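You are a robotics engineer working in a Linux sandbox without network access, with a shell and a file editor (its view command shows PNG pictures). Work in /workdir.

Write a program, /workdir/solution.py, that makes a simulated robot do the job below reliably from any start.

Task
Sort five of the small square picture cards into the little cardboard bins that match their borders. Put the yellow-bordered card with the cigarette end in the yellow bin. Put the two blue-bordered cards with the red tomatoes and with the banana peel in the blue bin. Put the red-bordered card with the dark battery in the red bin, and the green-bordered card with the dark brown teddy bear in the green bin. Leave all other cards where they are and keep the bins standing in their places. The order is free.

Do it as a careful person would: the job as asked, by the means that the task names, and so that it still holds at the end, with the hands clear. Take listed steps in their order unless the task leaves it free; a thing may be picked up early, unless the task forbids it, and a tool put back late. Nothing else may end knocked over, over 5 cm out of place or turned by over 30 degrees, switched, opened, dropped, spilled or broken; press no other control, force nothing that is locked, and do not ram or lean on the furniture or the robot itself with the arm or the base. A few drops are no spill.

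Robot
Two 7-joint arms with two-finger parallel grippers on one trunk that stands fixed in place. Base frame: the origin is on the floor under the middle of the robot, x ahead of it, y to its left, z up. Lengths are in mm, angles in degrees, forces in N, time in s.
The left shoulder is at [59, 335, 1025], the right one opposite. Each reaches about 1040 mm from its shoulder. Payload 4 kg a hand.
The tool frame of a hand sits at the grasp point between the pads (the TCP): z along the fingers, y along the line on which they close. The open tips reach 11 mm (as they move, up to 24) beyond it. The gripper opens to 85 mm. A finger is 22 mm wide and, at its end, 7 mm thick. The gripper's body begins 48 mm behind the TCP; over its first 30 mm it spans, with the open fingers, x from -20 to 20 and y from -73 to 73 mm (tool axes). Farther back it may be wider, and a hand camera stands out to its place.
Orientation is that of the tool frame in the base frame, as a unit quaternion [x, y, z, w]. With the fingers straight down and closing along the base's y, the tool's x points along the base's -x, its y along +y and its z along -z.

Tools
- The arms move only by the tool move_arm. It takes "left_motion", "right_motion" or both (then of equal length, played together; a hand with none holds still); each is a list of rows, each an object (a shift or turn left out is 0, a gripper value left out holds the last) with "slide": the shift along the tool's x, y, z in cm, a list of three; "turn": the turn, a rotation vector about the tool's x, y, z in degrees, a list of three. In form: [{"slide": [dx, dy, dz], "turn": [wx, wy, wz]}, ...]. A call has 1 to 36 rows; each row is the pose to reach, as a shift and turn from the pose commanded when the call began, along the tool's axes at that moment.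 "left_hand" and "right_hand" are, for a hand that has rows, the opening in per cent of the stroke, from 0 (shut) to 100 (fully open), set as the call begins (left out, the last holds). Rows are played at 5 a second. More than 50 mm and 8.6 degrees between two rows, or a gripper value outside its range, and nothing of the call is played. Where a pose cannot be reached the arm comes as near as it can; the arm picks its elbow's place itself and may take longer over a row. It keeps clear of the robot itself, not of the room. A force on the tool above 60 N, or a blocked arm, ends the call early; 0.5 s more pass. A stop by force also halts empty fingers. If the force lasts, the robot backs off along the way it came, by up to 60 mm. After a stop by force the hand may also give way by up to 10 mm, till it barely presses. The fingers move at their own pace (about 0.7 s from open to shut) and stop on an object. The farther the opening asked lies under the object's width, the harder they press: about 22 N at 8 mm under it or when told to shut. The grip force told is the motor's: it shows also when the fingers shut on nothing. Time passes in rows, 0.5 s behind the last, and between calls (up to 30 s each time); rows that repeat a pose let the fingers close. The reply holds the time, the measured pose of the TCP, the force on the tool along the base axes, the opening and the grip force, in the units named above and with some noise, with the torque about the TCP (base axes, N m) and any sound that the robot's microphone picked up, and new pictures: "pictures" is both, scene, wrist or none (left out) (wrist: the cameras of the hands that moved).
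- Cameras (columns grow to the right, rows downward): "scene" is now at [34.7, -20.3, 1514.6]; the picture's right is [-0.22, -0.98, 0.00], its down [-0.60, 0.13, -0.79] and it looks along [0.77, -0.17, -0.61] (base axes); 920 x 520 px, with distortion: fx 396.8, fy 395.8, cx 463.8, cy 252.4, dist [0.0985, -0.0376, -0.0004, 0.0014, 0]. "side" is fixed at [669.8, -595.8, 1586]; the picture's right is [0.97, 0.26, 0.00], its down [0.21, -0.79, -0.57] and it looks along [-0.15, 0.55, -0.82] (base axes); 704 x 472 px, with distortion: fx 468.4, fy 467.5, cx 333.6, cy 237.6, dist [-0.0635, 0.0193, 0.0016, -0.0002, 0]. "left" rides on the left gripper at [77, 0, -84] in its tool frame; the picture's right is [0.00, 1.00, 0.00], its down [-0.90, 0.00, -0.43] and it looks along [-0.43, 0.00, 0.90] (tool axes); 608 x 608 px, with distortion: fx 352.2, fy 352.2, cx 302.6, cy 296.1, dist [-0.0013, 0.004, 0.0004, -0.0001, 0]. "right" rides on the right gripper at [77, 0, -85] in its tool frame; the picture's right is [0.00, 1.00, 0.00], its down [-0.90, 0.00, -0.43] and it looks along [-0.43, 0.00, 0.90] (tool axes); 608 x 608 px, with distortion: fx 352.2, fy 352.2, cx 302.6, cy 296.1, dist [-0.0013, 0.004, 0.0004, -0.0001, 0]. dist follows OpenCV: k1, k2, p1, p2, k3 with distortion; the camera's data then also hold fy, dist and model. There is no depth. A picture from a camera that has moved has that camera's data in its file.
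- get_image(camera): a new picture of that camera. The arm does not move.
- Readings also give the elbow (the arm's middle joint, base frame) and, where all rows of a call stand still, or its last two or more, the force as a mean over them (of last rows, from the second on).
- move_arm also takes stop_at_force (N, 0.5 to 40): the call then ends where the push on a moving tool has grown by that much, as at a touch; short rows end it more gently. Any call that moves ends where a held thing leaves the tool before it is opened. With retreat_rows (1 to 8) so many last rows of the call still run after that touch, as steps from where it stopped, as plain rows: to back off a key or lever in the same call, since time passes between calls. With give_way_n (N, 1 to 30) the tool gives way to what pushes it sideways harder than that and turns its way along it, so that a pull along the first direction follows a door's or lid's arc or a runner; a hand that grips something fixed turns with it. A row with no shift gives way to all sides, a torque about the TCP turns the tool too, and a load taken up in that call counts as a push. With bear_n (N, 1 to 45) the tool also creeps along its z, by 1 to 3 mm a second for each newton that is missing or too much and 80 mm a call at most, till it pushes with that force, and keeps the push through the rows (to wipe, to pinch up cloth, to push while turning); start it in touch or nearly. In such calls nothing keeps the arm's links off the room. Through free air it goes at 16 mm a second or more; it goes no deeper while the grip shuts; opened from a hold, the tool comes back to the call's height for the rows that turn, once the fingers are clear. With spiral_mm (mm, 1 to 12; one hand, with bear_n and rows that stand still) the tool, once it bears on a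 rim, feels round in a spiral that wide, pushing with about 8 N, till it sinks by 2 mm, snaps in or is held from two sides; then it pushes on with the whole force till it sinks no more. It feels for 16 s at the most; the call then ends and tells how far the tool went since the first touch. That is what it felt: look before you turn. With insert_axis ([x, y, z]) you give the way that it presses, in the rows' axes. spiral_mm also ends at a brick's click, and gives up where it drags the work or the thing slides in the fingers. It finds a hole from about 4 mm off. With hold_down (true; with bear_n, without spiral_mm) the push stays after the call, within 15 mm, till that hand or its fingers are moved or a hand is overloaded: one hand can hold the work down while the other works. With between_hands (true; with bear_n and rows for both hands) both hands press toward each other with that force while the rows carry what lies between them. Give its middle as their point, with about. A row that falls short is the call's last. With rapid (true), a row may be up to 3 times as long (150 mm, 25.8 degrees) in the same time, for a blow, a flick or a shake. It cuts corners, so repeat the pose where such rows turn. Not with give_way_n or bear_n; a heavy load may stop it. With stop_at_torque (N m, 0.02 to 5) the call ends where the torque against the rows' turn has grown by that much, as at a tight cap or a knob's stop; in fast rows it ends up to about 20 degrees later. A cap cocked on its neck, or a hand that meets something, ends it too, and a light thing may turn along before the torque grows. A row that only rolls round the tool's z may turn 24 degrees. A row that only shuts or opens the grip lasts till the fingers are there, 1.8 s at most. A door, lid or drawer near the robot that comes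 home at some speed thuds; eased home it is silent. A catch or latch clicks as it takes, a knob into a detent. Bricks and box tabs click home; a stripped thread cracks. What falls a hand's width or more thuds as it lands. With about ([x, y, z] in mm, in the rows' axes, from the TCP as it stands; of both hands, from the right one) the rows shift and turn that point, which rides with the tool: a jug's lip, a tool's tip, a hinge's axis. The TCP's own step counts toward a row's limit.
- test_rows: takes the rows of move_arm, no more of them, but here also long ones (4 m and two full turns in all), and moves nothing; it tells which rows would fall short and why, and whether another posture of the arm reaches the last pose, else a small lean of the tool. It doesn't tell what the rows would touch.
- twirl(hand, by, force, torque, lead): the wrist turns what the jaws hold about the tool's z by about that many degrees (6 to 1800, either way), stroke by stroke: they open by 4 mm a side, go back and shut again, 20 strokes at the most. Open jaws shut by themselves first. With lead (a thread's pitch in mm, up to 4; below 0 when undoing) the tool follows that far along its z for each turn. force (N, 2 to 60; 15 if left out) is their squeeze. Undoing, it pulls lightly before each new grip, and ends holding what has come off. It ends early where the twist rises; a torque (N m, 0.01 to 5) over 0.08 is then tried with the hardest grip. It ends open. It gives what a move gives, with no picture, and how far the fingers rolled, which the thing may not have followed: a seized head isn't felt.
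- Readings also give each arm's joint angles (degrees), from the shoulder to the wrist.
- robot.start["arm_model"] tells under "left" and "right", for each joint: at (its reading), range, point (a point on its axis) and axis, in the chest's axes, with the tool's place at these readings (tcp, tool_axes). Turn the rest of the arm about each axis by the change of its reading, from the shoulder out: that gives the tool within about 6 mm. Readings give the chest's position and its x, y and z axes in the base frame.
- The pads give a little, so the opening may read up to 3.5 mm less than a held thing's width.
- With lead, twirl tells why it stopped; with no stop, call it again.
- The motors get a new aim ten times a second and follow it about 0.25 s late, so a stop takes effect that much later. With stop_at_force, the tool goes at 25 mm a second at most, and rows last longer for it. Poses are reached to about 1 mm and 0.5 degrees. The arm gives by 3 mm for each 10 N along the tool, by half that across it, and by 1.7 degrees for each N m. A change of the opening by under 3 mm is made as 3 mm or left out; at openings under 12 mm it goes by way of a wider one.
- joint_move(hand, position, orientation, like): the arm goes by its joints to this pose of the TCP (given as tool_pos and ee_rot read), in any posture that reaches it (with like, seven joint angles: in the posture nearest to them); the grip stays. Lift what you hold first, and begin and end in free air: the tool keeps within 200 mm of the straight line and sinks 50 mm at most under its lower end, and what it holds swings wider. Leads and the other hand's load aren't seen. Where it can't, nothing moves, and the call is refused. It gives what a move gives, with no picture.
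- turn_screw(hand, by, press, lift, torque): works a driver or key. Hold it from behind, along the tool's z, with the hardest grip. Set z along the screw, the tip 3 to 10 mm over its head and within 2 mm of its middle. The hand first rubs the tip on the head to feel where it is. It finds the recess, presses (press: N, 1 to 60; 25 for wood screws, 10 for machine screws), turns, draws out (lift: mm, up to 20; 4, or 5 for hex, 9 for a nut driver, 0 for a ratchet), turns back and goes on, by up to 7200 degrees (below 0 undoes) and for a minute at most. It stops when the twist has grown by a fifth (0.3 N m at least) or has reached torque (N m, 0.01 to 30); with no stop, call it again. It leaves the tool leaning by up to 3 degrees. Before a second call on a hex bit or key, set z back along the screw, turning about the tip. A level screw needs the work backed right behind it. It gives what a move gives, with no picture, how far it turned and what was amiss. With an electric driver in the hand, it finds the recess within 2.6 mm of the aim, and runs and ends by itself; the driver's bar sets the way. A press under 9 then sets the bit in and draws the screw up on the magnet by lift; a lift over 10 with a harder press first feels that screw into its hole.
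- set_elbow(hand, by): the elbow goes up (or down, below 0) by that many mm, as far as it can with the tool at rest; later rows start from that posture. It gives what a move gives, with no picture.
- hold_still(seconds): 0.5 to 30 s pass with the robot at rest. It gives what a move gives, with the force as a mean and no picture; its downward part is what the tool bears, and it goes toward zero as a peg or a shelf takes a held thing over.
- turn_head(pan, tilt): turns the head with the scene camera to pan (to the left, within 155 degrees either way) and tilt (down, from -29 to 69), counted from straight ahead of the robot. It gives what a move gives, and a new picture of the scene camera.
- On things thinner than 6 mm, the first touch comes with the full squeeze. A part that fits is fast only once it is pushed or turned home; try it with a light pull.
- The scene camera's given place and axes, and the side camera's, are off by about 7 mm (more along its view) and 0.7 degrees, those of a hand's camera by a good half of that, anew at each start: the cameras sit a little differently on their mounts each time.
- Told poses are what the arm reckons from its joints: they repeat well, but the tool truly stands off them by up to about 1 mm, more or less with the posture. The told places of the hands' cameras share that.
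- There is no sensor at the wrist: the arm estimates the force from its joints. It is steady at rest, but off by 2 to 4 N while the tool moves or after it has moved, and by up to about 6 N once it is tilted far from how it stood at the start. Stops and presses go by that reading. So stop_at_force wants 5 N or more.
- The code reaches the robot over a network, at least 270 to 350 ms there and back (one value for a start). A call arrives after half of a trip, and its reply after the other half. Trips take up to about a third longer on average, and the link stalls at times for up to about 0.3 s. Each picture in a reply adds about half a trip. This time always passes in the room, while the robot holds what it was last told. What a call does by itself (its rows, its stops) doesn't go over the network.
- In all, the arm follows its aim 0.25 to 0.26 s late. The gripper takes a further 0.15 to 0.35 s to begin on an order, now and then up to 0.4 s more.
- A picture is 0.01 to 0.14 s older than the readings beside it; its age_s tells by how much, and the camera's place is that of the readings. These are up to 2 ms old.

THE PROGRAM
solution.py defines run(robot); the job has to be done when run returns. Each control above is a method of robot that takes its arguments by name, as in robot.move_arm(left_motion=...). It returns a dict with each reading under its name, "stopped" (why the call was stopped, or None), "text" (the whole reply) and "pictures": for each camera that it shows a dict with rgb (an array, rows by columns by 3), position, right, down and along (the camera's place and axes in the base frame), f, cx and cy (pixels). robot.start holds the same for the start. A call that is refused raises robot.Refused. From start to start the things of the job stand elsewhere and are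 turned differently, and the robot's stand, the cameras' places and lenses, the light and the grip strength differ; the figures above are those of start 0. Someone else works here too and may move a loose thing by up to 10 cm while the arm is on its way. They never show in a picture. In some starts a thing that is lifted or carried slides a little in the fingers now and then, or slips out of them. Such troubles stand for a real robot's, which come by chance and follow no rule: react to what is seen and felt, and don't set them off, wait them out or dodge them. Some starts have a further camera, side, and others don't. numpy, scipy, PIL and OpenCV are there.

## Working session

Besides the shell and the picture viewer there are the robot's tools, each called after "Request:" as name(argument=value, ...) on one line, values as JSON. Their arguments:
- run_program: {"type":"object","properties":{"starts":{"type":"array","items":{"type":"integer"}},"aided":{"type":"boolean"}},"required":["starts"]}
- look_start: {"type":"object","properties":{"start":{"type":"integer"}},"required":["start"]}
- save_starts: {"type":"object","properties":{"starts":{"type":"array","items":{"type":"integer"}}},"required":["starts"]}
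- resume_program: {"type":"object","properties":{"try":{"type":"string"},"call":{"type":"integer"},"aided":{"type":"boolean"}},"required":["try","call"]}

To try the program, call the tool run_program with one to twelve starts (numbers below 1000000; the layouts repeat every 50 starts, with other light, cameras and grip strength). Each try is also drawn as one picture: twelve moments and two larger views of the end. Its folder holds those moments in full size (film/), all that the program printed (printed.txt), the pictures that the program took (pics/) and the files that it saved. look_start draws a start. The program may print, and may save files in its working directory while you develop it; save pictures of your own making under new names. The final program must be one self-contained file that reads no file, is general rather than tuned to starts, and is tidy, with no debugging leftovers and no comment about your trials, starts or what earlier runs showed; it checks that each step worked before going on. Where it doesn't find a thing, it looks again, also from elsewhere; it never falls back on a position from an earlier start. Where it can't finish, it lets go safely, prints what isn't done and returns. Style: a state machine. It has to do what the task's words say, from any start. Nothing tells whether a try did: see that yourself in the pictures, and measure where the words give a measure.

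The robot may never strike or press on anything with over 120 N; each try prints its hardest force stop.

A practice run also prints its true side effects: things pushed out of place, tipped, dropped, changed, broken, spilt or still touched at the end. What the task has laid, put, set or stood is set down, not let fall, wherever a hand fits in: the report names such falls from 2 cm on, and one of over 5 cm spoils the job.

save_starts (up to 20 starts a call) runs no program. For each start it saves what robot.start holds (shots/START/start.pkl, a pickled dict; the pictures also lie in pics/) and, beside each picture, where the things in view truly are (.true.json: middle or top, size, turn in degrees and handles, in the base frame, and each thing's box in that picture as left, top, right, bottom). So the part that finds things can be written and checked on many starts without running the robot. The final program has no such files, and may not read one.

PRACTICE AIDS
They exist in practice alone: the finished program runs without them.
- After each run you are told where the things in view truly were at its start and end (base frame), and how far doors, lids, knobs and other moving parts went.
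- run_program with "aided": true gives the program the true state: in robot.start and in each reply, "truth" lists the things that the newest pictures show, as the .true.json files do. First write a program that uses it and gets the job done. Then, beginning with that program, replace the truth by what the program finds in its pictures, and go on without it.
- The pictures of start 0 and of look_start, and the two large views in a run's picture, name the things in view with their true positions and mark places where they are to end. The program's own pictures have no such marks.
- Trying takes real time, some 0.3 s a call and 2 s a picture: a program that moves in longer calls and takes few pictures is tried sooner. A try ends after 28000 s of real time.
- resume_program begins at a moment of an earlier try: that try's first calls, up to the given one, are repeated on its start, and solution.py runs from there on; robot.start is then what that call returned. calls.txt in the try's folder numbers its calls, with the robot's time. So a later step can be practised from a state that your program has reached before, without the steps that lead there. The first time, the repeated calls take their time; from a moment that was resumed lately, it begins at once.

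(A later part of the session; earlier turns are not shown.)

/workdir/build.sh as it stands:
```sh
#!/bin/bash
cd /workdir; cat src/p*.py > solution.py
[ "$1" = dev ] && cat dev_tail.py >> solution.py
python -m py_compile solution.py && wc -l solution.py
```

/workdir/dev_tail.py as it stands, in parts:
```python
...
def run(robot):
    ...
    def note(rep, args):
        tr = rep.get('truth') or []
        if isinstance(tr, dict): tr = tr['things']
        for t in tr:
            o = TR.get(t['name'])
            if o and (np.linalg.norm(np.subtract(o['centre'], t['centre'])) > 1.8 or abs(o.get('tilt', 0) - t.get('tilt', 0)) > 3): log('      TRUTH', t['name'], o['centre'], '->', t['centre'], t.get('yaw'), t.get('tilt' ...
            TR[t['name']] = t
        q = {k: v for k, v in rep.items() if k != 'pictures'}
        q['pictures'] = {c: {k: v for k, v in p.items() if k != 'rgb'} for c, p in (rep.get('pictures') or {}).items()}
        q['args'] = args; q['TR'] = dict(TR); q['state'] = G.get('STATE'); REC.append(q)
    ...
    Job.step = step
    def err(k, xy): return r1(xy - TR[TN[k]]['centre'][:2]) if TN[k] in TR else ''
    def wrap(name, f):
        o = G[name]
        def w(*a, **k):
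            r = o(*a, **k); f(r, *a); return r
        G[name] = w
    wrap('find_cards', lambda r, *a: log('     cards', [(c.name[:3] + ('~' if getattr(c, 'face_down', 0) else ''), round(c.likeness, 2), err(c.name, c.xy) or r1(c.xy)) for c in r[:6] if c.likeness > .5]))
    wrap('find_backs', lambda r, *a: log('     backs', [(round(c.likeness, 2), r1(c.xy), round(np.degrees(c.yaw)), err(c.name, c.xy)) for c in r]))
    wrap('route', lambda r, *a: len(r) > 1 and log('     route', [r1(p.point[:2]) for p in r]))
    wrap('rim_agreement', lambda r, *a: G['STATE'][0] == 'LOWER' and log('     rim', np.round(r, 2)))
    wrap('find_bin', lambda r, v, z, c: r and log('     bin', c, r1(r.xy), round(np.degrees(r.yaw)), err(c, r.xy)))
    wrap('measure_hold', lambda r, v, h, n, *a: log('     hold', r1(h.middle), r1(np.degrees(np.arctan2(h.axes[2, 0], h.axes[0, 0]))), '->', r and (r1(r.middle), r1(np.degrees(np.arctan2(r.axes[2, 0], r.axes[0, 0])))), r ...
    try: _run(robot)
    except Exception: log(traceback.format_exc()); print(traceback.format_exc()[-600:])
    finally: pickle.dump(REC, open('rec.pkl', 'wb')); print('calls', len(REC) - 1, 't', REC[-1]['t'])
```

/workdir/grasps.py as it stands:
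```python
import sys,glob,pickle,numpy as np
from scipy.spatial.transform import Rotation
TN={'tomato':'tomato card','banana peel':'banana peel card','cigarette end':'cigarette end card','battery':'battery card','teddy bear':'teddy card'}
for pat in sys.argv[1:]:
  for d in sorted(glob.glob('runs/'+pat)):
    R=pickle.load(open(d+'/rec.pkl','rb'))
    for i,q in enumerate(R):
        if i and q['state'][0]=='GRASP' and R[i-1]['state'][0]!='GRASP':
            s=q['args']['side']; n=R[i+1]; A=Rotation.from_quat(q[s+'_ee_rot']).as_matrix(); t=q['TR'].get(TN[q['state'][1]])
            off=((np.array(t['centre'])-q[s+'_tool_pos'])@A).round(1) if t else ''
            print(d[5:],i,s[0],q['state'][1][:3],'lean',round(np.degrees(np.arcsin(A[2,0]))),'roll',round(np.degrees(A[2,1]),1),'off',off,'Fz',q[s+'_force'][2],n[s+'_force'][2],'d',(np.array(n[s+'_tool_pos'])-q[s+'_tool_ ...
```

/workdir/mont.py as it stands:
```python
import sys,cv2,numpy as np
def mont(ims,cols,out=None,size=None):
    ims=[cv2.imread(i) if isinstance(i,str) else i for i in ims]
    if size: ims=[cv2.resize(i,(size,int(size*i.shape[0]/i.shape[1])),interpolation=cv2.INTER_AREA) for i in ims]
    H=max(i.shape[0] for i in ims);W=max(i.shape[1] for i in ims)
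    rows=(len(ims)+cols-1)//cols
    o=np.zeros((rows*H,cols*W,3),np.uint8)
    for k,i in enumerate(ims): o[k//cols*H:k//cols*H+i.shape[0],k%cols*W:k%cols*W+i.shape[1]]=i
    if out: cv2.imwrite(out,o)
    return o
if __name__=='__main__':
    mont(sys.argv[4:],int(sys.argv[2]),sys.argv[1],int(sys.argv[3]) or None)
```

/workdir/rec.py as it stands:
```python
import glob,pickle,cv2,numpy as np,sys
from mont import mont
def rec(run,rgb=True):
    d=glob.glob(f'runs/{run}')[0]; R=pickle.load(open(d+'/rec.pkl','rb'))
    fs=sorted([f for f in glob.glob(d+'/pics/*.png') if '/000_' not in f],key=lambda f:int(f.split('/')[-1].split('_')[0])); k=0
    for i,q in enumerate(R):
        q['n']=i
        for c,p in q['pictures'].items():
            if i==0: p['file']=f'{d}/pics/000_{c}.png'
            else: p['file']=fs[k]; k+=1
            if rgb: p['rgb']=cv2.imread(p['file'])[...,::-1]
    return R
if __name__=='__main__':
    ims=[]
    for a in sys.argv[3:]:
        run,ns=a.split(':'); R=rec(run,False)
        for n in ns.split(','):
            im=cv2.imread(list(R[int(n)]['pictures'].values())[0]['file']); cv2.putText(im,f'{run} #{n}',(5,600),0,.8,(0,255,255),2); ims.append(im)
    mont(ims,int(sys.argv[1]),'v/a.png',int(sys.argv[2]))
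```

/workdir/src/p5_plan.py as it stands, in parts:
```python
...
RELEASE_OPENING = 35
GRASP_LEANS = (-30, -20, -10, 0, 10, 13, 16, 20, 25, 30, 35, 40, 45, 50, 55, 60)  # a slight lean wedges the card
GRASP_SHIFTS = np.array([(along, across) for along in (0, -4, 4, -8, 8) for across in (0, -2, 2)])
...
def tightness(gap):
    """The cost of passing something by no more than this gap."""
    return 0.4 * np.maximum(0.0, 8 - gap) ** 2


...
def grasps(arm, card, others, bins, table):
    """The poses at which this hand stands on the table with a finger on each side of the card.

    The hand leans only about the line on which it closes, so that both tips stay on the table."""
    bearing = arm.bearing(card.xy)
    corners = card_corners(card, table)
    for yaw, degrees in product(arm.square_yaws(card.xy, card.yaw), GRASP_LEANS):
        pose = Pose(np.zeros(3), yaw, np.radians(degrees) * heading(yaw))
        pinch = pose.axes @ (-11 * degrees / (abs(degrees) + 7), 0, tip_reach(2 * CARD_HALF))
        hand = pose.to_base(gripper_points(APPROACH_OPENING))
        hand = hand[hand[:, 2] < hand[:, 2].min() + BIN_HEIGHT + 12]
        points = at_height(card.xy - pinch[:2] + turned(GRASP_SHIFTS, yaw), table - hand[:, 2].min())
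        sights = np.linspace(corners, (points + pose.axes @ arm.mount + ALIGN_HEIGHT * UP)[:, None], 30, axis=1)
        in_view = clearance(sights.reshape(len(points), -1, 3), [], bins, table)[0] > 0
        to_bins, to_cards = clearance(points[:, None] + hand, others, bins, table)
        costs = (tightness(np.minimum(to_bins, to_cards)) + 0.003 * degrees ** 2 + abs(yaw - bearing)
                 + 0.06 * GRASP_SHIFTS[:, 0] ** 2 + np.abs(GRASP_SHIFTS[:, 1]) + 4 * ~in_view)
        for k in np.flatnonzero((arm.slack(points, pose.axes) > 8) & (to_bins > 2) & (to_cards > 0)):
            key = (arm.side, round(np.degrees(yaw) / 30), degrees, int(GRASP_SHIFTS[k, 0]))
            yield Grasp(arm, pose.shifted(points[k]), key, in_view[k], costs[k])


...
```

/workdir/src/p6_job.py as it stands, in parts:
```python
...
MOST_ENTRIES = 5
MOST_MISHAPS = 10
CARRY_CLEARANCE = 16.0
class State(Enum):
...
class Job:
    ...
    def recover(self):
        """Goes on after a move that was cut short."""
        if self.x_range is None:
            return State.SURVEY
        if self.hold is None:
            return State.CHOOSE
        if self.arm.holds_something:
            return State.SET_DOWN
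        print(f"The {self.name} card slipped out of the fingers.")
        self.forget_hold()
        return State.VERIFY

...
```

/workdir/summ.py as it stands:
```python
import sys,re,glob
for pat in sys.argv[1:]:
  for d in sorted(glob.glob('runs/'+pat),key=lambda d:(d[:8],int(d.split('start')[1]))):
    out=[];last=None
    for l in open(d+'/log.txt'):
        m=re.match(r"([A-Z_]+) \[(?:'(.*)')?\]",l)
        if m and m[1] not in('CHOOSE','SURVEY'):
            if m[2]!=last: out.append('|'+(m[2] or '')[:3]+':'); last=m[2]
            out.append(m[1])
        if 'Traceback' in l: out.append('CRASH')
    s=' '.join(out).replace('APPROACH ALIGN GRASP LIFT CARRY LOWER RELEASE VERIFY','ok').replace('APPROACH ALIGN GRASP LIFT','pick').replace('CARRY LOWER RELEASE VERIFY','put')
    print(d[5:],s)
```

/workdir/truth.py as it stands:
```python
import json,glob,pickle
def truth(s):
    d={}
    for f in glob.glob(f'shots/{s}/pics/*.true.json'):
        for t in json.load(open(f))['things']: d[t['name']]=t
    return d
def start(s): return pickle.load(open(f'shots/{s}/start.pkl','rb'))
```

View /workdir/v/a.png

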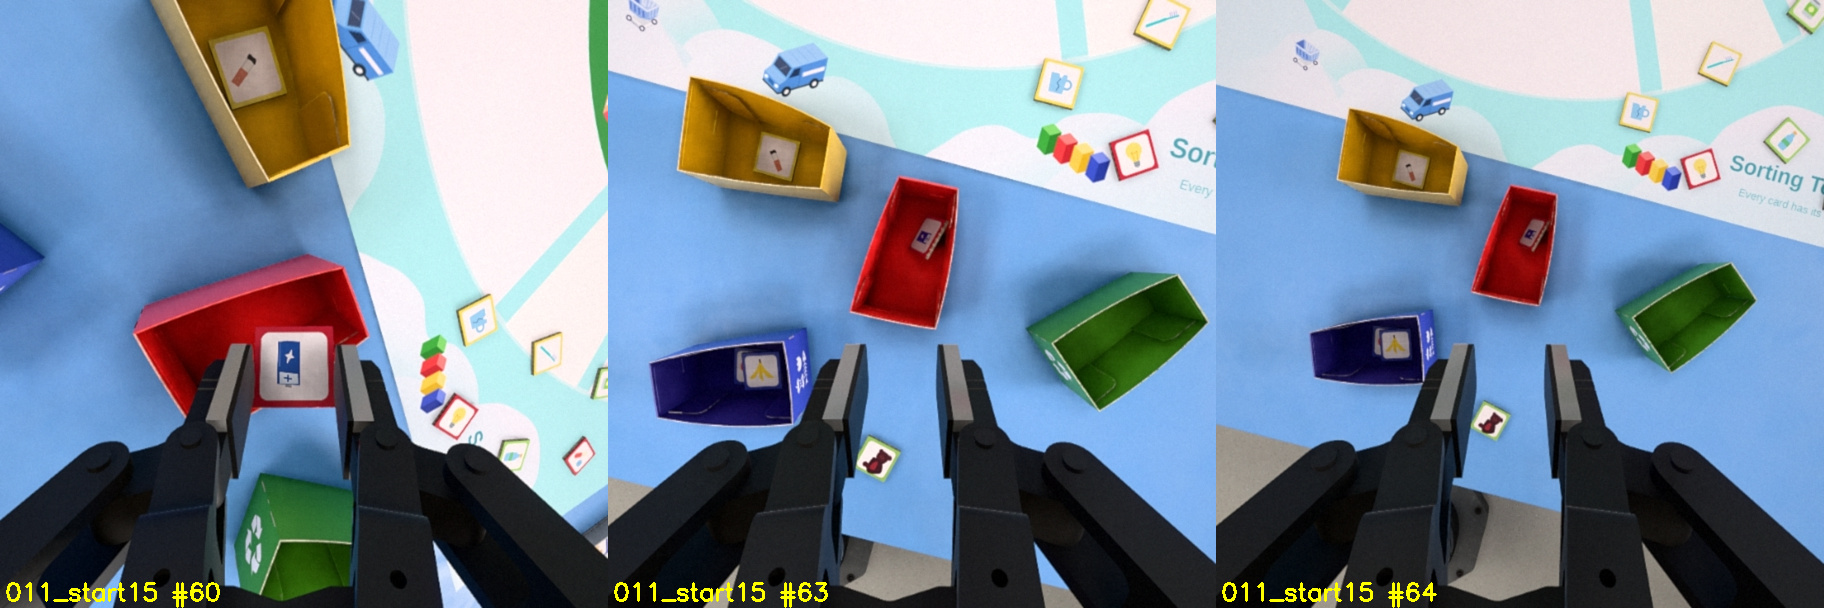

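```bash
cd /workdir && python grasps.py '009*' '010*' '011*' > v/g.txt; wc -l v/g.txt; grep -E "lean 0 |FAIL" v/g.txt | sed 's/  */ /g' | cut -c1-150; grep -A12 "#38 " runs/011_start11/log.txt | cut -c1-160
```

```text
88 v/g.txt
009_start3 36 l ban lean 0 roll 0.0 off [-0.6 1.4 22.6] Fz 1.8 3.0 d [-0.9 -0.3 1.2] op 30.0 14.4 GR 
009_start3 61 r ted lean 0 roll -0.1 off [-0.7 -1. 21.6] Fz 2.2 3.3 d [0.4 0.1 1. ] op 30.0 13.6 GR 
009_start6 81 r ted lean 0 roll 0.0 off [ 1.4 0.7 21.3] Fz 3.0 4.3 d [ 0.3 -0.2 1.1] op 29.9 12.5 GR 
009_start8 24 l tom lean 0 roll -0.1 off [ 0.1 0. 21.5] Fz 1.8 3.0 d [ 0.2 -0.1 0.9] op 30.0 24.5 GR 
010_start0 23 r cig lean 0 roll 0.1 off [ 0.1 -0.3 21.6] Fz 1.9 3.4 d [-0.3 0.1 0.8] op 29.9 10.6 GR 
010_start0 72 l tom lean 0 roll 0.0 off [-0.3 -0.9 21.6] Fz 2.2 4.1 d [0.1 0.4 0.9] op 29.9 11.1 GR 
010_start0 158 r ted lean 0 roll -0.0 off [-1.6 0.2 21.5] Fz 0.5 3.1 d [-0.6 -0.3 0.9] op 29.9 10.5 GR 
010_start9 122 r bat lean 0 roll -0.1 off [-1.6 0.1 21.7] Fz 1.3 3.6 d [0.4 0.3 1.1] op 29.9 15.7 GR 
011_start10 29 l tom lean 0 roll 0.0 off [ 1.4 0.5 21.6] Fz -0.2 1.6 d [0.5 0.1 1. ] op 30.1 15.1 GR 
011_start10 39 l ban lean 0 roll -0.1 off [-0.1 -0.5 21.8] Fz 1.0 1.8 d [-0.2 0.1 0.9] op 30.1 14.5 GR 
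011_start10 64 r ted lean 0 roll 0.0 off [ 0.7 0.2 21.4] Fz 0.5 1.9 d [0.3 0.1 1.1] op 30.1 14.9 GR 
011_start11 12 l cig lean 0 roll -0.1 off [ 0.5 -1. 22.3] Fz -0.3 1.6 d [0. 0.5 0.9] op 29.9 15.4 GR 
011_start11 24 l tom lean 0 roll -0.1 off [-0.9 -0.2 22. ] Fz 0.4 1.6 d [ 0.4 -0.2 1.2] op 29.9 15.3 GR 
011_start11 36 l ban lean 0 roll 0.1 off [-0.2 -0.5 22. ] Fz 0.3 0.1 d [ 1. -0.8 4.5] op 23.6 0.1 GR FAIL
011_start11 44 l ban lean 0 roll 0.2 off [-0.7 0.8 22.3] Fz 2.0 3.1 d [-0.4 -0.3 1. ] op 29.9 15.6 GR 
011_start11 57 r bat lean 0 roll 0.0 off [-1. -0.9 21.6] Fz 3.5 4.1 d [0.4 0.3 0.8] op 29.9 15.4 GR 
011_start11 69 r ted lean 0 roll -0.0 off [-0.3 -0.3 21.4] Fz 2.4 2.9 d [-0.5 -0.4 0.9] op 29.9 15.5 GR 
011_start12 24 l tom lean 0 roll 0.0 off [-0. 0. 21.6] Fz 0.7 2.1 d [ 0.4 -0.3 1. ] op 30.0 10.6 GR 
011_start12 49 r bat lean 0 roll -0.0 off [ 1.3 -0.1 21.4] Fz -0.2 1.3 d [0.5 0.1 1.1] op 30.0 12.1 GR 
011_start13 46 l tom lean 0 roll 0.1 off [-0.1 -0. 22. ] Fz -0.1 1.6 d [ 0.6 -0.1 1.1] op 30.0 23.3 GR 
011_start13 58 l ban lean 0 roll 0.3 off [-0.5 0.5 22.4] Fz 1.3 1.9 d [-0.6 -0.1 1.1] op 30.0 23.3 GR 
011_start14 16 r cig lean 0 roll 0.1 off [ 0.2 0.1 21.6] Fz 1.4 2.4 d [ 0.1 -0.2 1. ] op 30.0 18.8 GR 
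011_start14 66 r ted lean 0 roll 0.1 off [ 1.1 -0.5 21.7] Fz 1.2 2.5 d [-0.3 0.5 1. ] op 30.0 18.8 GR 
011_start15 31 l tom lean 0 roll -0.1 off [ 0.6 0.1 21.6] Fz 1.7 2.9 d [ 0.2 -0.2 0.8] op 30.0 25.7 GR 
011_start22 12 l cig lean 0 roll -0.2 off [ 0.6 0.2 21.8] Fz 2.0 2.3 d [0.2 0.3 0.8] op 30.0 13.9 GR 
   #38 t139.0 l n5 [637.1, 188.7, 787.5] yaw -11 lean [0.3, -0.0] err [0.1, -0.1, 0.1] 0.0 op 39.6 0.1 F 0.9  
VERIFY ['banana peel']
   #39 t141.6 l n5 [637.2, 188.6, 850.3] yaw -11 lean [0.3, -0.0] err [0.3, -0.6, -1.4] 0.0 op 39.6 0.0 F 1.5  
   #40 t144.0 l n4 [584.9, 201.8, 943.5] yaw -14 lean [13.6, -3.3] err [-0.3, 0.4, -0.7] 0.2 op 39.6 0.2 F 1.7 PIC 
     bin blue [614.4, 325.8] 40 [0.4, -1.2]
     cards [('bat', 0.97, [0.2, -1.0]), ('tom', 0.97, [0.3, -0.0]), ('ban', 0.97, [0.0, -1.0])]
CHOOSE ['banana peel']
   plan ('left', -3, 0, 0) 1.5 True
   cpu 1.9
APPROACH ['banana peel']
   #41 t147.9 l n2 [586.0, 201.7, 943.5] yaw -14 lean [13.6, -3.3] err [-0.1, -0.5, 0.1] 0.1 op 39.6 0.1 F 1.6 PIC 
     bin blue [614.6, 325.4] 40 [0.6, -1.6]
     cards [('ban', 0.98, [0.1, -1.3]), ('tom', 0.97, [0.5, -0.4]), ('bat', 0.97, [0.4, -1.4]), ('ted', 0.51, [72.7, 659.5])]
```

```bash
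cd /workdir && python - <<'E'
p='src/p5_plan.py'; s=open(p).read()
s=s.replace("""        costs = (tightness(np.minimum(to_bins, to_cards)) + 0.003 * degrees ** 2 + abs(yaw - bearing)
""","""        costs = (tightness(np.minimum(to_bins, to_cards)) + 0.003 * degrees ** 2 + 3 * (degrees == 0) + abs(yaw - bearing)
""")
s=s.replace("  # a slight lean wedges the card","  # near upright, the tips may ride up")
open(p,'w').write(s)
p='src/p6_job.py'; s=open(p).read()
s=s.replace("MOST_MISHAPS = 10","MOST_MISHAPS = 20")
s=s.replace("""        if self.hold is None:
            return State.CHOOSE
""","""        if self.hold is None:
            return State.VERIFY if self.todo and self.name in self.handled else State.CHOOSE
""")
open(p,'w').write(s)
p='dev_tail.py'; s=open(p).read()
s=s.replace("if o and (np","if o and (t['name'] in TN.values() or np.linalg.norm(np.subtract(o['centre'], t['centre'])) > 4) and (np")
s=s.replace("[(round(c.likeness, 2), r1(c.xy), round(np.degrees(c.yaw)), err(c.name, c.xy)) for c in r]","[(round(float(c.likeness), 2), r1(c.xy), round(np.degrees(c.yaw)), err(c.name, c.xy)) for c in r[:1]]")
open(p,'w').write(s)
E
grep -B5 -A8 "cracked cup" runs/011_start13/log.txt | cut -c1-170 | head -30; ./build.sh dev
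```

```text
ALIGN ['cigarette end']
   #18 t74.2 l n6 [890.1, 77.4, 852.9] yaw -36 lean [24.4, -17.5] err [-0.4, -0.4, -0.3] 0.2 op 39.2 0.1 F 0.8  
   #19 t77.4 l n12 [890.1, 77.4, 799.8] yaw -36 lean [24.4, -17.5] err [0.1, -0.6, 0.4] 0.2 op 39.2 0.0 F 0.6 PIC 
     cards [('cig', 0.85, [-0.2, -0.5])]
GRASP ['cigarette end']
      TRUTH cracked cup card [975.0, -95.0, 762.0] -> [977.0, -95.0, 762.0] -89.0 0
      TRUTH light bulb card [940.0, -165.0, 762.0] -> [942.0, -165.0, 762.0] -57.0 0
      TRUTH printed play mat [1150.0, 50.0, 760.0] -> [1152.0, 50.0, 760.0] None None
      TRUTH toothbrush card [1035.0, -155.0, 762.0] -> [1037.0, -155.0, 762.0] -99.0 0
      TRUTH bottle card [985.0, -235.0, 762.0] -> [987.0, -235.0, 762.0] -119.0 0
      TRUTH tin can card [1100.0, -220.0, 762.0] -> [1102.0, -220.0, 762.0] -113.0 0
      TRUTH apple core card [950.0, -300.0, 762.0] -> [952.0, -300.0, 762.0] -83.0 0
   #20 t81.7 l n17 [889.6, 76.5, 773.8] yaw -36 lean [24.4, -17.5] err [1.4, 0.2, 12.5] 0.5 op 39.2 0.3 F 2.0  stopped in row 16 (left hand): the force on the tool change
      TRUTH cracked cup card [977.0, -95.0, 762.0] -> [975.0, -99.0, 762.0] -89.0 0
      TRUTH light bulb card [942.0, -165.0, 762.0] -> [940.0, -169.0, 762.0] -56.0 0
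      TRUTH printed play mat [1152.0, 50.0, 760.0] -> [1148.0, 49.0, 760.0] None None
      TRUTH toothbrush card [1037.0, -155.0, 762.0] -> [1035.0, -158.0, 762.0] -98.0 0
      TRUTH bottle card [987.0, -235.0, 762.0] -> [986.0, -238.0, 762.0] -119.0 0
      TRUTH tin can card [1102.0, -220.0, 762.0] -> [1101.0, -222.0, 762.0] -112.0 0
      TRUTH apple core card [952.0, -300.0, 762.0] -> [952.0, -304.0, 762.0] -82.0 0
   #21 t84.2 l n5 [891.0, 76.7, 786.3] yaw -36 lean [24.6, -17.6] err [-1.4, 0.2, 1.0] 0.3 op 30.4 23.7 F 3.1  
LIFT ['cigarette end']
1314 solution.py
```

Request:
run_program(starts=[16,17,18,19,20,21,23,24,25,26], aided=true)

```text
start 16: the program ran to its end; ended at 315 s after 86 calls; force stops 0; side effects: none; picture: runs/012_start16/film.png
truly, at the start (base frame, mm): cigarette end card middle [697.0, 134.0, 761.0], turned 107.0 degrees; yellow other-waste bin middle [843.0, -16.0, 785.0], turned -26.0 degrees; tomato card middle [657.0, 72.0, 761.0], turned 4.0 degrees; blue kitchen waste bin middle [793.0, 119.0, 785.0], turned -42.0 degrees; battery card middle [782.0, -160.0, 761.0], turned 69.0 degrees; red hazardous waste bin middle [724.0, -73.0, 785.0], turned 76.0 degrees; teddy card middle [726.0, -488.0, 761.0], turned 35.0 degrees; green recycling bin middle [649.0, -290.0, 785.0], turned 144.0 degrees; banana peel card middle [623.0, 47.0, 761.0], turned -87.0 degrees
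truly, at the end (base frame, mm): cigarette end card middle [835.0, -22.0, 763.0], turned -116.0 degrees; yellow other-waste bin middle [843.0, -16.0, 785.0], turned -26.0 degrees; tomato card middle [786.0, 116.0, 763.0], turned 49.0 degrees; blue kitchen waste bin middle [793.0, 119.0, 785.0], turned -42.0 degrees; battery card middle [723.0, -75.0, 763.0], turned 165.0 degrees; red hazardous waste bin middle [724.0, -73.0, 785.0], turned 76.0 degrees; teddy card middle [648.0, -287.0, 763.0], turned 54.0 degrees; green recycling bin middle [649.0, -290.0, 785.0], turned 144.0 degrees; banana peel card middle [791.0, 121.0, 766.0], turned -131.0 degrees
CARRY was cut short: stopped in row 5 (left hand): the held thing left the tool; the commanded pose is now the measured one
The cigarette end card slipped out of the fingers.
CARRY was cut short: stopped in row 9 (left hand): the held thing left the tool; the commanded pose is now the measured one
The tomato card slipped out of the fingers.
calls 86 t 314.8

start 17: the program ran to its end; ended at 259 s after 75 calls; force stops 0; side effects: none; picture: runs/012_start17/film.png
truly, at the start (base frame, mm): cigarette end card middle [753.0, 249.0, 761.0], turned 76.0 degrees; yellow other-waste bin middle [802.0, 80.0, 785.0], turned -9.0 degrees; tomato card middle [639.0, 277.0, 761.0], turned -17.0 degrees; blue kitchen waste bin middle [620.0, 77.0, 785.0], turned -142.0 degrees; battery card middle [796.0, -83.0, 761.0], turned 174.0 degrees; red hazardous waste bin middle [803.0, -231.0, 785.0], turned 8.0 degrees; teddy card middle [748.0, -134.0, 761.0], turned 6.0 degrees; green recycling bin middle [789.0, -362.0, 785.0], turned 24.0 degrees; banana peel card middle [842.0, -40.0, 761.0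], turned 54.0 degrees
truly, at the end (base frame, mm): cigarette end card middle [799.0, 81.0, 763.0], turned 80.0 degrees; yellow other-waste bin middle [802.0, 80.0, 785.0], turned -9.0 degrees; tomato card middle [619.0, 77.0, 763.0], turned 30.0 degrees; blue kitchen waste bin middle [620.0, 77.0, 785.0], turned -142.0 degrees; battery card middle [799.0, -231.0, 763.0], turned -171.0 degrees; red hazardous waste bin middle [803.0, -231.0, 785.0], turned 8.0 degrees; teddy card middle [788.0, -365.0, 763.0], turned 24.0 degrees; green recycling bin middle [789.0, -362.0, 785.0], turned 24.0 degrees; banana peel card middle [617.0, 75.0, 766.0], turned 37.0 degrees
calls 75 t 258.5

start 18: the program ran to its end; ended at 260 s after 70 calls; force stops 0; side effects: none; picture: runs/012_start18/film.png
truly, at the start (base frame, mm): cigarette end card middle [670.0, 54.0, 761.0], turned 4.0 degrees; yellow other-waste bin middle [848.0, -66.0, 785.0], turned 152.0 degrees; tomato card middle [695.0, 148.0, 761.0], turned -77.0 degrees; blue kitchen waste bin middle [796.0, 269.0, 785.0], turned 159.0 degrees; battery card middle [745.0, -58.0, 761.0], turned -125.0 degrees; red hazardous waste bin middle [777.0, -251.0, 785.0], turned 109.0 degrees; teddy card middle [680.0, -412.0, 761.0], turned -24.0 degrees; green recycling bin middle [682.0, -346.0, 785.0], turned -83.0 degrees; banana peel card middle [862.0, 222.0, 761.0], turned -134.0 degrees
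truly, at the end (base frame, mm): cigarette end card middle [846.0, -63.0, 763.0], turned -19.0 degrees; yellow other-waste bin middle [848.0, -66.0, 785.0], turned 152.0 degrees; tomato card middle [795.0, 272.0, 763.0], turned -111.0 degrees; blue kitchen waste bin middle [796.0, 269.0, 785.0], turned 159.0 degrees; battery card middle [777.0, -251.0, 763.0], turned 110.0 degrees; red hazardous waste bin middle [777.0, -251.0, 785.0], turned 109.0 degrees; teddy card middle [682.0, -345.0, 763.0], turned -165.0 degrees; green recycling bin middle [682.0, -346.0, 785.0], turned -83.0 degrees; banana peel card middle [795.0, 273.0, 766.0], turned -111.0 degrees
calls 70 t 259.4

start 19: the program ran to its end; ended at 318 s after 85 calls; force stops 0; side effects: none; picture: runs/012_start19/film.png
truly, at the start (base frame, mm): cigarette end card middle [654.0, 188.0, 761.0], turned 122.0 degrees; yellow other-waste bin middle [835.0, -63.0, 785.0], turned 69.0 degrees; tomato card middle [707.0, 469.0, 761.0], turned 41.0 degrees; blue kitchen waste bin middle [891.0, 321.0, 785.0], turned -126.0 degrees; battery card middle [743.0, 117.0, 761.0], turned -68.0 degrees; red hazardous waste bin middle [694.0, -13.0, 785.0], turned 170.0 degrees; teddy card middle [704.0, -234.0, 761.0], turned -135.0 degrees; green recycling bin middle [839.0, -206.0, 785.0], turned -112.0 degrees; banana peel card middle [797.0, 203.0, 761.0], turned -124.0 degrees
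truly, at the end (base frame, mm): cigarette end card middle [840.0, -71.0, 763.0], turned 150.0 degrees; yellow other-waste bin middle [835.0, -63.0, 785.0], turned 69.0 degrees; tomato card middle [888.0, 322.0, 763.0], turned 45.0 degrees; blue kitchen waste bin middle [890.0, 321.0, 785.0], turned -126.0 degrees; battery card middle [743.0, 117.0, 761.0], turned -68.0 degrees; red hazardous waste bin middle [694.0, -13.0, 785.0], turned 170.0 degrees; teddy card middle [835.0, -206.0, 763.0], turned -113.0 degrees; green recycling bin middle [839.0, -206.0, 785.0], turned -112.0 degrees; banana peel card middle [889.0, 322.0, 766.0], turned -45.0 degrees
VERIFY was cut short: the left hand fell short of its goal
VERIFY was cut short: the left hand fell short of its goal
ALIGN was cut short: the left hand fell short of its goal
ALIGN was cut short: the left hand fell short of its goal
ALIGN was cut short: the left hand fell short of its goal
ALIGN was cut short: the left hand fell short of its goal
ALIGN was cut short: the left hand fell short of its goal
ALIGN was cut short: the left hand fell short of its goal
ALIGN was cut short: the left hand fell short of its goal
ALIGN was cut short: the left hand fell short of its goal
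ALIGN was cut short: the left hand fell short of its goal
ALIGN was cut short: the left hand fell short of its goal
ALIGN was cut short: the left hand fell short of its goal
ALIGN was cut short: the left hand fell short of its goal
Not done: the battery card was not seen in the red bin.
calls 85 t 317.8

start 20: the program ran to its end; ended at 250 s after 70 calls; force stops 0; side effects: none; picture: runs/012_start20/film.png
truly, at the start (base frame, mm): cigarette end card middle [797.0, 102.0, 761.0], turned -138.0 degrees; yellow other-waste bin middle [637.0, 111.0, 785.0], turned 0.0 degrees; tomato card middle [640.0, 23.0, 761.0], turned -80.0 degrees; blue kitchen waste bin middle [754.0, 257.0, 785.0], turned 178.0 degrees; battery card middle [631.0, -82.0, 761.0], turned 121.0 degrees; red hazardous waste bin middle [830.0, -105.0, 785.0], turned -64.0 degrees; teddy card middle [654.0, -148.0, 761.0], turned -1.0 degrees; green recycling bin middle [770.0, -213.0, 785.0], turned 91.0 degrees; banana peel card middle [865.0, 316.0, 761.0], turned 112.0 degrees
truly, at the end (base frame, mm): cigarette end card middle [636.0, 111.0, 763.0], turned -90.0 degrees; yellow other-waste bin middle [637.0, 111.0, 785.0], turned 0.0 degrees; tomato card middle [753.0, 264.0, 763.0], turned -9.0 degrees; blue kitchen waste bin middle [754.0, 257.0, 785.0], turned 178.0 degrees; battery card middle [829.0, -100.0, 763.0], turned 34.0 degrees; red hazardous waste bin middle [830.0, -105.0, 785.0], turned -64.0 degrees; teddy card middle [772.0, -212.0, 763.0], turned 83.0 degrees; green recycling bin middle [770.0, -213.0, 785.0], turned 91.0 degrees; banana peel card middle [752.0, 261.0, 766.0], turned 88.0 degrees
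calls 70 t 249.7

start 21: the program ran to its end; ended at 239 s after 70 calls; force stops 0; side effects: none; picture: runs/012_start21/film.png
truly, at the start (base frame, mm): cigarette end card middle [826.0, -123.0, 761.0], turned 93.0 degrees; yellow other-waste bin middle [745.0, 165.0, 785.0], turned 50.0 degrees; tomato card middle [621.0, 316.0, 761.0], turned -25.0 degrees; blue kitchen waste bin middle [619.0, 189.0, 785.0], turned -132.0 degrees; battery card middle [645.0, -256.0, 761.0], turned 150.0 degrees; red hazardous waste bin middle [731.0, -205.0, 785.0], turned -23.0 degrees; teddy card middle [602.0, -420.0, 761.0], turned -117.0 degrees; green recycling bin middle [763.0, -385.0, 785.0], turned 50.0 degrees; banana peel card middle [844.0, 273.0, 761.0], turned 85.0 degrees
truly, at the end (base frame, mm): cigarette end card middle [747.0, 158.0, 763.0], turned 140.0 degrees; yellow other-waste bin middle [745.0, 165.0, 785.0], turned 50.0 degrees; tomato card middle [617.0, 190.0, 763.0], turned 41.0 degrees; blue kitchen waste bin middle [619.0, 189.0, 785.0], turned -132.0 degrees; battery card middle [728.0, -204.0, 763.0], turned 165.0 degrees; red hazardous waste bin middle [731.0, -205.0, 785.0], turned -23.0 degrees; teddy card middle [765.0, -386.0, 763.0], turned -39.0 degrees; green recycling bin middle [763.0, -385.0, 785.0], turned 50.0 degrees; banana peel card middle [617.0, 192.0, 766.0], turned 136.0 degrees
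LOWER was cut short: the fingers are empty
The banana peel card slipped out of the fingers.
VERIFY was cut short: stopped in row 1 (left hand): the held thing left the tool; the commanded pose is now the measured one
calls 70 t 238.4

start 23: the program ran to its end; ended at 260 s after 70 calls; force stops 0; side effects: none; picture: runs/012_start23/film.png
truly, at the start (base frame, mm): cigarette end card middle [600.0, 29.0, 761.0], turned 122.0 degrees; yellow other-waste bin middle [816.0, 166.0, 785.0], turned 18.0 degrees; tomato card middle [671.0, 339.0, 761.0], turned -55.0 degrees; blue kitchen waste bin middle [706.0, 151.0, 785.0], turned -85.0 degrees; battery card middle [701.0, -63.0, 761.0], turned -94.0 degrees; red hazardous waste bin middle [791.0, -6.0, 785.0], turned -57.0 degrees; teddy card middle [810.0, -398.0, 761.0], turned 149.0 degrees; green recycling bin middle [775.0, -186.0, 785.0], turned -107.0 degrees; banana peel card middle [820.0, 319.0, 761.0], turned 90.0 degrees
truly, at the end (base frame, mm): cigarette end card middle [813.0, 161.0, 763.0], turned -162.0 degrees; yellow other-waste bin middle [816.0, 166.0, 785.0], turned 18.0 degrees; tomato card middle [704.0, 150.0, 763.0], turned -167.0 degrees; blue kitchen waste bin middle [706.0, 151.0, 785.0], turned -85.0 degrees; battery card middle [785.0, -7.0, 763.0], turned -146.0 degrees; red hazardous waste bin middle [791.0, -6.0, 785.0], turned -57.0 degrees; teddy card middle [771.0, -187.0, 763.0], turned -116.0 degrees; green recycling bin middle [775.0, -186.0, 785.0], turned -107.0 degrees; banana peel card middle [700.0, 152.0, 766.0], turned 12.0 degrees
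calls 70 t 260.3

start 24: the program ran to its end; ended at 306 s after 84 calls; force stops 0; side effects: none; picture: runs/012_start24/film.png
truly, at the start (base frame, mm): cigarette end card middle [667.0, 119.0, 761.0], turned 24.0 degrees; yellow other-waste bin middle [792.0, -14.0, 785.0], turned 96.0 degrees; tomato card middle [816.0, 302.0, 761.0], turned -174.0 degrees; blue kitchen waste bin middle [829.0, 101.0, 785.0], turned 143.0 degrees; battery card middle [717.0, -41.0, 761.0], turned 21.0 degrees; red hazardous waste bin middle [634.0, -184.0, 785.0], turned -169.0 degrees; teddy card middle [662.0, -259.0, 761.0], turned 14.0 degrees; green recycling bin middle [735.0, -304.0, 785.0], turned 20.0 degrees; banana peel card middle [643.0, 180.0, 761.0], turned -59.0 degrees
truly, at the end (base frame, mm): cigarette end card middle [793.0, -21.0, 763.0], turned -90.0 degrees; yellow other-waste bin middle [792.0, -14.0, 785.0], turned 96.0 degrees; tomato card middle [835.0, 109.0, 763.0], turned 144.0 degrees; blue kitchen waste bin middle [829.0, 101.0, 785.0], turned 143.0 degrees; battery card middle [635.0, -184.0, 763.0], turned 11.0 degrees; red hazardous waste bin middle [634.0, -184.0, 785.0], turned -169.0 degrees; teddy card middle [734.0, -305.0, 763.0], turned 110.0 degrees; green recycling bin middle [735.0, -304.0, 785.0], turned 20.0 degrees; banana peel card middle [835.0, 109.0, 766.0], turned -36.0 degrees
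LOWER was cut short: stopped in row 4 (right hand): the held thing left the tool; the commanded pose is now the measured one
The cigarette end card slipped out of the fingers.
calls 84 t 306.3

start 25: the program ran to its end; ended at 305 s after 85 calls; force stops 0; side effects: none; picture: runs/012_start25/film.png
truly, at the start (base frame, mm): cigarette end card middle [792.0, -144.0, 761.0], turned 1.0 degrees; yellow other-waste bin middle [654.0, 216.0, 785.0], turned -81.0 degrees; tomato card middle [548.0, 235.0, 761.0], turned 1.0 degrees; blue kitchen waste bin middle [587.0, 76.0, 785.0], turned -170.0 degrees; battery card middle [670.0, -248.0, 761.0], turned 102.0 degrees; red hazardous waste bin middle [788.0, 63.0, 785.0], turned -100.0 degrees; teddy card middle [593.0, -479.0, 761.0], turned -31.0 degrees; green recycling bin middle [766.0, -225.0, 785.0], turned 64.0 degrees; banana peel card middle [695.0, -35.0, 761.0], turned -140.0 degrees
truly, at the end (base frame, mm): cigarette end card middle [653.0, 217.0, 763.0], turned 90.0 degrees; yellow other-waste bin middle [654.0, 216.0, 785.0], turned -81.0 degrees; tomato card middle [583.0, 83.0, 763.0], turned 10.0 degrees; blue kitchen waste bin middle [587.0, 76.0, 785.0], turned -170.0 degrees; battery card middle [789.0, 65.0, 763.0], turned 161.0 degrees; red hazardous waste bin middle [788.0, 63.0, 785.0], turned -100.0 degrees; teddy card middle [766.0, -226.0, 763.0], turned 63.0 degrees; green recycling bin middle [766.0, -225.0, 785.0], turned 64.0 degrees; banana peel card middle [584.0, 81.0, 766.0], turned -80.0 degrees
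CARRY was cut short: stopped in row 7 (left hand): the held thing left the tool; the commanded pose is now the measured one
The banana peel card slipped out of the fingers.
calls 85 t 305.2

start 26: the program ran to its end; ended at 245 s after 70 calls; force stops 0; side effects: none; picture: runs/012_start26/film.png
truly, at the start (base frame, mm): cigarette end card middle [753.0, -19.0, 761.0], turned -66.0 degrees; yellow other-waste bin middle [811.0, 161.0, 785.0], turned -15.0 degrees; tomato card middle [836.0, 59.0, 761.0], turned 114.0 degrees; blue kitchen waste bin middle [710.0, 325.0, 785.0], turned -73.0 degrees; battery card middle [805.0, -3.0, 761.0], turned 102.0 degrees; red hazardous waste bin middle [717.0, -222.0, 785.0], turned -43.0 degrees; teddy card middle [792.0, -381.0, 761.0], turned 176.0 degrees; green recycling bin middle [889.0, -175.0, 785.0], turned 50.0 degrees; banana peel card middle [812.0, 342.0, 761.0], turned -23.0 degrees
truly, at the end (base frame, mm): cigarette end card middle [807.0, 159.0, 763.0], turned -16.0 degrees; yellow other-waste bin middle [811.0, 161.0, 785.0], turned -15.0 degrees; tomato card middle [701.0, 328.0, 763.0], turned 24.0 degrees; blue kitchen waste bin middle [710.0, 325.0, 785.0], turned -73.0 degrees; battery card middle [708.0, -224.0, 763.0], turned 55.0 degrees; red hazardous waste bin middle [717.0, -222.0, 785.0], turned -43.0 degrees; teddy card middle [887.0, -176.0, 763.0], turned -138.0 degrees; green recycling bin middle [889.0, -174.0, 785.0], turned 50.0 degrees; banana peel card middle [703.0, 326.0, 766.0], turned -72.0 degrees
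calls 70 t 245.3
```

```bash
cd /workdir && python summ.py '012_*' | cut -c1-260; python - <<'E'
from rec import rec
R=rec('012_start19',False)
m=R[0]['arm_model']['left']; print(m['range']); print(R[0]['arm_model']['right']['range'])
for q in R[38:53]+R[72:76]:
    s=q['args']['side']; print(q['n'],q['state'],s,q[s+'_tool_pos'],q['args']['goal'][0].round(),round(q['args']['goal'][1]*57.3),(q['args']['goal'][2]*57.3).round(),q[s+'_joint angles'],q[s+'_elbow'])
for q in R[38:53]:
    if 'short' in q['text'] or 'limit' in q['text']: print(q['n'],q['text'][:400]); break
E
```

```text
012_start16 |cig: pick CARRY RECOVER VERIFY ok |tom: pick CARRY RECOVER VERIFY ok |ban: ok |bat: ok |ted: ok |: FINISH
012_start17 |cig: APPROACH ALIGN VERIFY ok |tom: ok |ban: ok |bat: ok |ted: ok |: FINISH
012_start18 |cig: ok |tom: ok |ban: ok |bat: ok |ted: ok |: FINISH
012_start19 |cig: ok |tom: ok RECOVER VERIFY |ban: ok RECOVER VERIFY |bat: APPROACH ALIGN RECOVER APPROACH ALIGN RECOVER APPROACH ALIGN RECOVER APPROACH ALIGN RECOVER |ted: ok |bat: APPROACH ALIGN RECOVER APPROACH ALIGN RECOVER APPROACH ALIGN RECOVER APPROACH 
012_start20 |cig: ok |tom: ok |ban: ok |bat: ok |ted: ok |: FINISH
012_start21 |cig: ok |tom: ok |ban: pick CARRY LOWER RECOVER VERIFY RECOVER VERIFY |bat: ok |ted: ok |: FINISH
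012_start23 |cig: ok |tom: ok |ban: ok |bat: ok |ted: ok |: FINISH
012_start24 |cig: pick CARRY LOWER RECOVER VERIFY ok |tom: APPROACH ALIGN VERIFY ok |ban: ok |bat: ok |ted: ok |: FINISH
012_start25 |cig: ok |tom: ok |ban: pick CARRY RECOVER VERIFY APPROACH ALIGN VERIFY ok |bat: ok |ted: ok |: FINISH
012_start26 |cig: ok |tom: ok |ban: ok |bat: ok |ted: ok |: FINISH
[[-175.0, 175.0], [-126.0, 126.0], [-175.0, 175.0], [2.0, 145.0], [-175.0, 175.0], [-117.0, 117.0], [-175.0, 175.0]]
[[-175.0, 175.0], [-126.0, 126.0], [-175.0, 175.0], [2.0, 145.0], [-175.0, 175.0], [-117.0, 117.0], [-175.0, 175.0]]
38 ('GRASP', 'banana peel') left [798.1, 202.5, 785.6] [798. 202. 785.] -34 [13. -9.] [165.1, -85.8, 90.0, 48.8, 86.9, 76.8, -0.2] [467.9, 426.0, 1062.1]
39 ('LIFT', 'banana peel') left [797.6, 201.6, 851.1] [798. 202. 852.] -34 [13. -9.] [166.4, -80.5, 88.5, 45.3, 83.8, 81.8, 1.6] [465.0, 416.1, 1100.1]
40 ('CARRY', 'banana peel') left [855.5, 280.5, 854.1] [856. 281. 855.] 46 [19.  8.] [172.7, -78.8, 99.7, 32.3, 91.5, 80.2, -71.4] [470.1, 369.1, 1113.0]
41 ('LOWER', 'banana peel') left [885.5, 325.0, 854.5] [887. 324. 855.] 46 [20.  8.] [175.2, -80.5, 99.2, 17.8, 91.1, 78.1, -59.4] [474.1, 352.2, 1101.0]
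42 ('LOWER', 'banana peel') left [886.1, 324.2, 802.0] [887. 324. 802.] 46 [19.  8.] [174.8, -84.4, 99.8, 18.8, 91.6, 75.1, -60.6] [478.2, 354.9, 1072.0]
43 ('RELEASE', 'banana peel') left [886.1, 324.2, 801.9] [886. 324. 802.] 46 [19.  8.] [174.8, -84.4, 99.8, 18.8, 91.6, 75.1, -60.6] [478.2, 354.9, 1072.0]
44 ('VERIFY', 'banana peel') left [885.1, 324.9, 834.3] [886. 324. 855.] 46 [20.  8.] [174.8, -81.9, 99.5, 18.7, 91.2, 77.0, -60.1] [475.1, 354.9, 1089.9]
45 ('VERIFY', 'banana peel') left [884.3, 324.3, 854.5] [885. 325. 855.] 46 [20.  8.] [175.8, -80.5, 99.2, 16.2, 90.7, 78.6, -58.4] [473.9, 347.2, 1100.0]
46 ('VERIFY', 'banana peel') left [841.2, 322.7, 934.0] [840. 323. 934.] -1 [16. -0.] [170.2, -73.8, 92.9, 20.8, 84.3, 88.3, -10.7] [458.1, 387.1, 1149.1]
47 ('APPROACH', 'battery') left [694.4, 132.1, 935.3] [693. 132. 935.] -17 [13. -4.] [166.9, -69.8, 88.2, 65.5, 80.3, 88.5, -36.3] [444.9, 407.1, 1176.1]
48 ('ALIGN', 'battery') left [727.7, 122.6, 879.8] [746. 118. 851.] 22 [9. 4.] [175.4, -75.2, 92.4, 52.3, 85.4, 90.8, -56.2] [465.2, 351.0, 1137.8]
49 ('APPROACH', 'battery') left [693.8, 134.0, 936.2] [694. 133. 935.] -17 [13. -4.] [166.7, -70.6, 86.2, 66.3, 82.4, 89.7, -36.7] [446.9, 410.0, 1169.9]
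50 ('ALIGN', 'battery') left [728.7, 123.7, 878.8] [746. 118. 851.] 22 [9. 4.] [175.3, -74.8, 93.6, 52.4, 84.3, 90.0, -56.2] [464.0, 351.0, 1140.9]
51 ('APPROACH', 'battery') left [693.1, 132.5, 935.9] [694. 133. 935.] -17 [13. -4.] [166.9, -70.1, 87.3, 66.1, 81.4, 89.1, -37.0] [446.0, 407.9, 1174.0]
52 ('ALIGN', 'battery') left [727.4, 121.9, 879.8] [745. 117. 851.] 22 [9. 4.] [175.3, -75.0, 92.7, 52.7, 85.1, 90.4, -56.5] [463.8, 351.2, 1139.9]
72 ('ALIGN', 'battery') left [727.5, 121.3, 879.7] [746. 117. 851.] 22 [9. 4.] [175.3, -75.0, 92.8, 52.7, 85.0, 90.3, -56.4] [463.7, 351.0, 1139.9]
73 ('APPROACH', 'battery') left [693.6, 133.2, 935.1] [694. 132. 935.] -17 [13. -4.] [166.9, -70.5, 86.7, 66.0, 82.0, 89.5, -36.9] [447.1, 408.1, 1171.1]
74 ('ALIGN', 'battery') left [729.5, 124.3, 875.0] [746. 118. 851.] 22 [9. 4.] [175.3, -74.8, 94.4, 52.6, 84.2, 89.5, -58.3] [464.0, 350.8, 1141.1]
75 ('APPROACH', 'battery') left [693.1, 133.2, 935.9] [694. 133. 935.] -17 [13. -4.] [166.6, -70.0, 87.5, 66.1, 80.8, 88.7, -36.9] [445.1, 410.1, 1175.1]
44 t: 172.3
left_tool_pos: [885.1, 324.9, 834.3]
left_ee_rot: [0.904, 0.383, 0.188, 0.002]
left_force: [-0.4, -0.6, -1.1]
left_ft_torque: [0.13, -0.17, 0.04]
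left_opening: 35.2
left_grip_force: 0.1
left_joint angles: [174.8, -81.9, 99.5, 18.7, 91.2, 77.0, -60.1]
left_elbow: [475.1, 354.9, 1089.9]
left hand out of reach, approached as far as the arm can: row 4 (row 4: joint 1 at its end (1 is at the s
```

```bash
cd /workdir && python - <<'E'
from rec import rec
from truth import *
import numpy as np,glob
np.set_printoptions(linewidth=200,suppress=True)
R=rec('012_start19',False)
for q in R[:12]: print(q['n'],q['state'],q['left_tool_pos'],q['left_joint angles'],q['left_elbow'])
print(R[44]['text'][330:620]); print(R[48]['text'][330:620])
J=[]
for k in range(40):
    s=start(k)
    for side in('left','right'):
        j=np.array(s[side+'_joint angles'])
        if j[1]<10 or j[5]<0 or abs(j[0])>80 or abs(j[4])>80: print(k,side,j,s[side+'_tool_pos'])
        J.append(j)
for side in ('left','right'):
  A=[]
  for d in sorted(glob.glob('runs/01[12]_*')+glob.glob('runs/009*')):
    R=rec(d[5:],False); a=np.array([q[side+'_joint angles'] for q in R[3:] if side+'_joint angles' in q])
    if a[:,1].min()<10 or np.abs(a[:,[0,2,4,6]]).max()>165 or a[:,5].max()>112: print(d[5:],side,a.min(0).round(),a.max(0).round())
    if a[:,1].min()>0:A.append(a)
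  A=np.concatenate(A); print(side,'all',A.min(0),np.median(A,0),A.max(0))
E
```

```text
0 None [462.3, 287.2, 1054.6] [132.8, -41.0, 84.9, 91.1, 41.0, 92.4, 132.5] [253.1, 522.1, 1346.0]
1 ('SURVEY', 'cigarette end') [480.0, 500.1, 1074.4] [124.3, -24.5, 131.7, 78.4, 17.9, 85.0, 8.3] [169.0, 462.1, 1410.0]
2 ('SURVEY', 'cigarette end') [479.8, 500.2, 1074.8] [124.2, -24.5, 131.6, 78.5, 18.0, 85.0, 8.4] [169.0, 460.9, 1410.1]
3 ('SURVEY', 'cigarette end') [677.5, 136.4, 1113.3] [175.4, -48.7, 109.4, 41.9, 53.3, 95.6, -18.7] [371.9, 340.9, 1306.9]
4 ('SURVEY', 'cigarette end') [675.5, 374.9, 1113.5] [148.1, -45.4, 107.0, 51.8, 50.6, 92.8, -22.8] [318.1, 475.0, 1323.9]
5 ('SURVEY', 'cigarette end') [675.2, 374.9, 1113.9] [148.0, -45.4, 106.9, 51.9, 50.6, 92.8, -22.8] [318.0, 475.0, 1325.1]
6 ('SURVEY', 'cigarette end') [675.4, 374.5, 1113.9] [148.1, -45.4, 106.9, 51.9, 50.6, 92.8, -22.8] [318.0, 475.0, 1325.1]
7 ('SURVEY', 'cigarette end') [479.7, 499.6, 1075.0] [113.0, -40.2, 94.7, 78.8, 40.2, 95.6, -12.4] [175.1, 571.1, 1350.0]
8 ('APPROACH', 'cigarette end') [479.6, 499.2, 1075.8] [113.1, -40.2, 94.7, 78.7, 40.2, 95.7, -12.4] [176.0, 569.8, 1350.1]
9 ('ALIGN', 'cigarette end') [479.5, 499.4, 1075.9] [113.0, -40.1, 94.7, 78.8, 40.2, 95.7, -12.4] [175.0, 570.0, 1351.1]
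10 ('ALIGN', 'cigarette end') [479.5, 499.3, 1075.9] [113.0, -40.2, 94.7, 78.7, 40.2, 95.7, -12.4] [176.0, 570.1, 1351.3]
11 ('GRASP', 'cigarette end') [479.5, 499.2, 1075.9] [113.0, -40.2, 94.7, 78.7, 40.2, 95.7, -12.4] [176.0, 570.1, 1351.3]
as far as the arm can: row 4 (row 4: joint 1 at its end (1 is at the shoulder); short by 14.0 mm and 0.0 degrees)
right_tool_pos: [478.7, -499.1, 1075.3]
right_ee_rot: [1.0, -0.002, 0.001, -0.001]
right_force: [-1.9, -0.1, -0.7]
right_ft_torque: [0.15, -0.3, 0.01]
right_opening: 35.2
right
 as far as the arm can: row 6 (row 6: joint 1 at its end (1 is at the shoulder); short by 13.0 mm and 5.0 degrees)
right_tool_pos: [478.7, -499.1, 1075.4]
right_ee_rot: [1.0, -0.002, 0.001, -0.001]
right_force: [-0.5, -1.2, -0.8]
right_ft_torque: [0.21, -0.1, 0.05]
right_opening: 35.2
righ
14 left [  8.    9.8 -15.1  84.9   2.5  85.6 157. ] [415.5, 196.1, 1106.5]
19 left [132.8 -41.   84.9  91.1  41.   92.4 132.5] [462.3, 287.2, 1054.6]
20 left [-15.1   9.6 -39.8  84.5   6.1  88.1 155.3] [405.4, 216.8, 1121.4]
29 right [116.  -26.5  71.8  92.2  25.2  96.  136.6] [371.6, -270.3, 1130.2]
31 left [  1.9   7.6 -18.6  87.7   2.4  85.1 159.6] [404.5, 218.1, 1105.7]
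32 left [  6.    5.8 -11.7  87.3   1.2  87.  162.3] [398.7, 229.0, 1117.9]
012_start19 left [113. -86.  80.  16.  40.  59. -71.] [176. -40. 128.  80.  93. 104.   2.]
left all [-58.5  15.8 -64.8   6.2 -32.9   2.7 -96.2] [-5.8 33.8 -1.4 76.6  0.4 82.9 20.4] [ 49.5  90.4  35.6 111.2  50.3  93.5  75.4]
right all [-48.7  15.8 -57.    5.7 -19.1   1.5 -89.2] [-20.1  21.5 -12.   76.7   6.5  83.1  16.3] [ 47.7  84.4  24.6 113.1  33.8  95.4  89. ]
```

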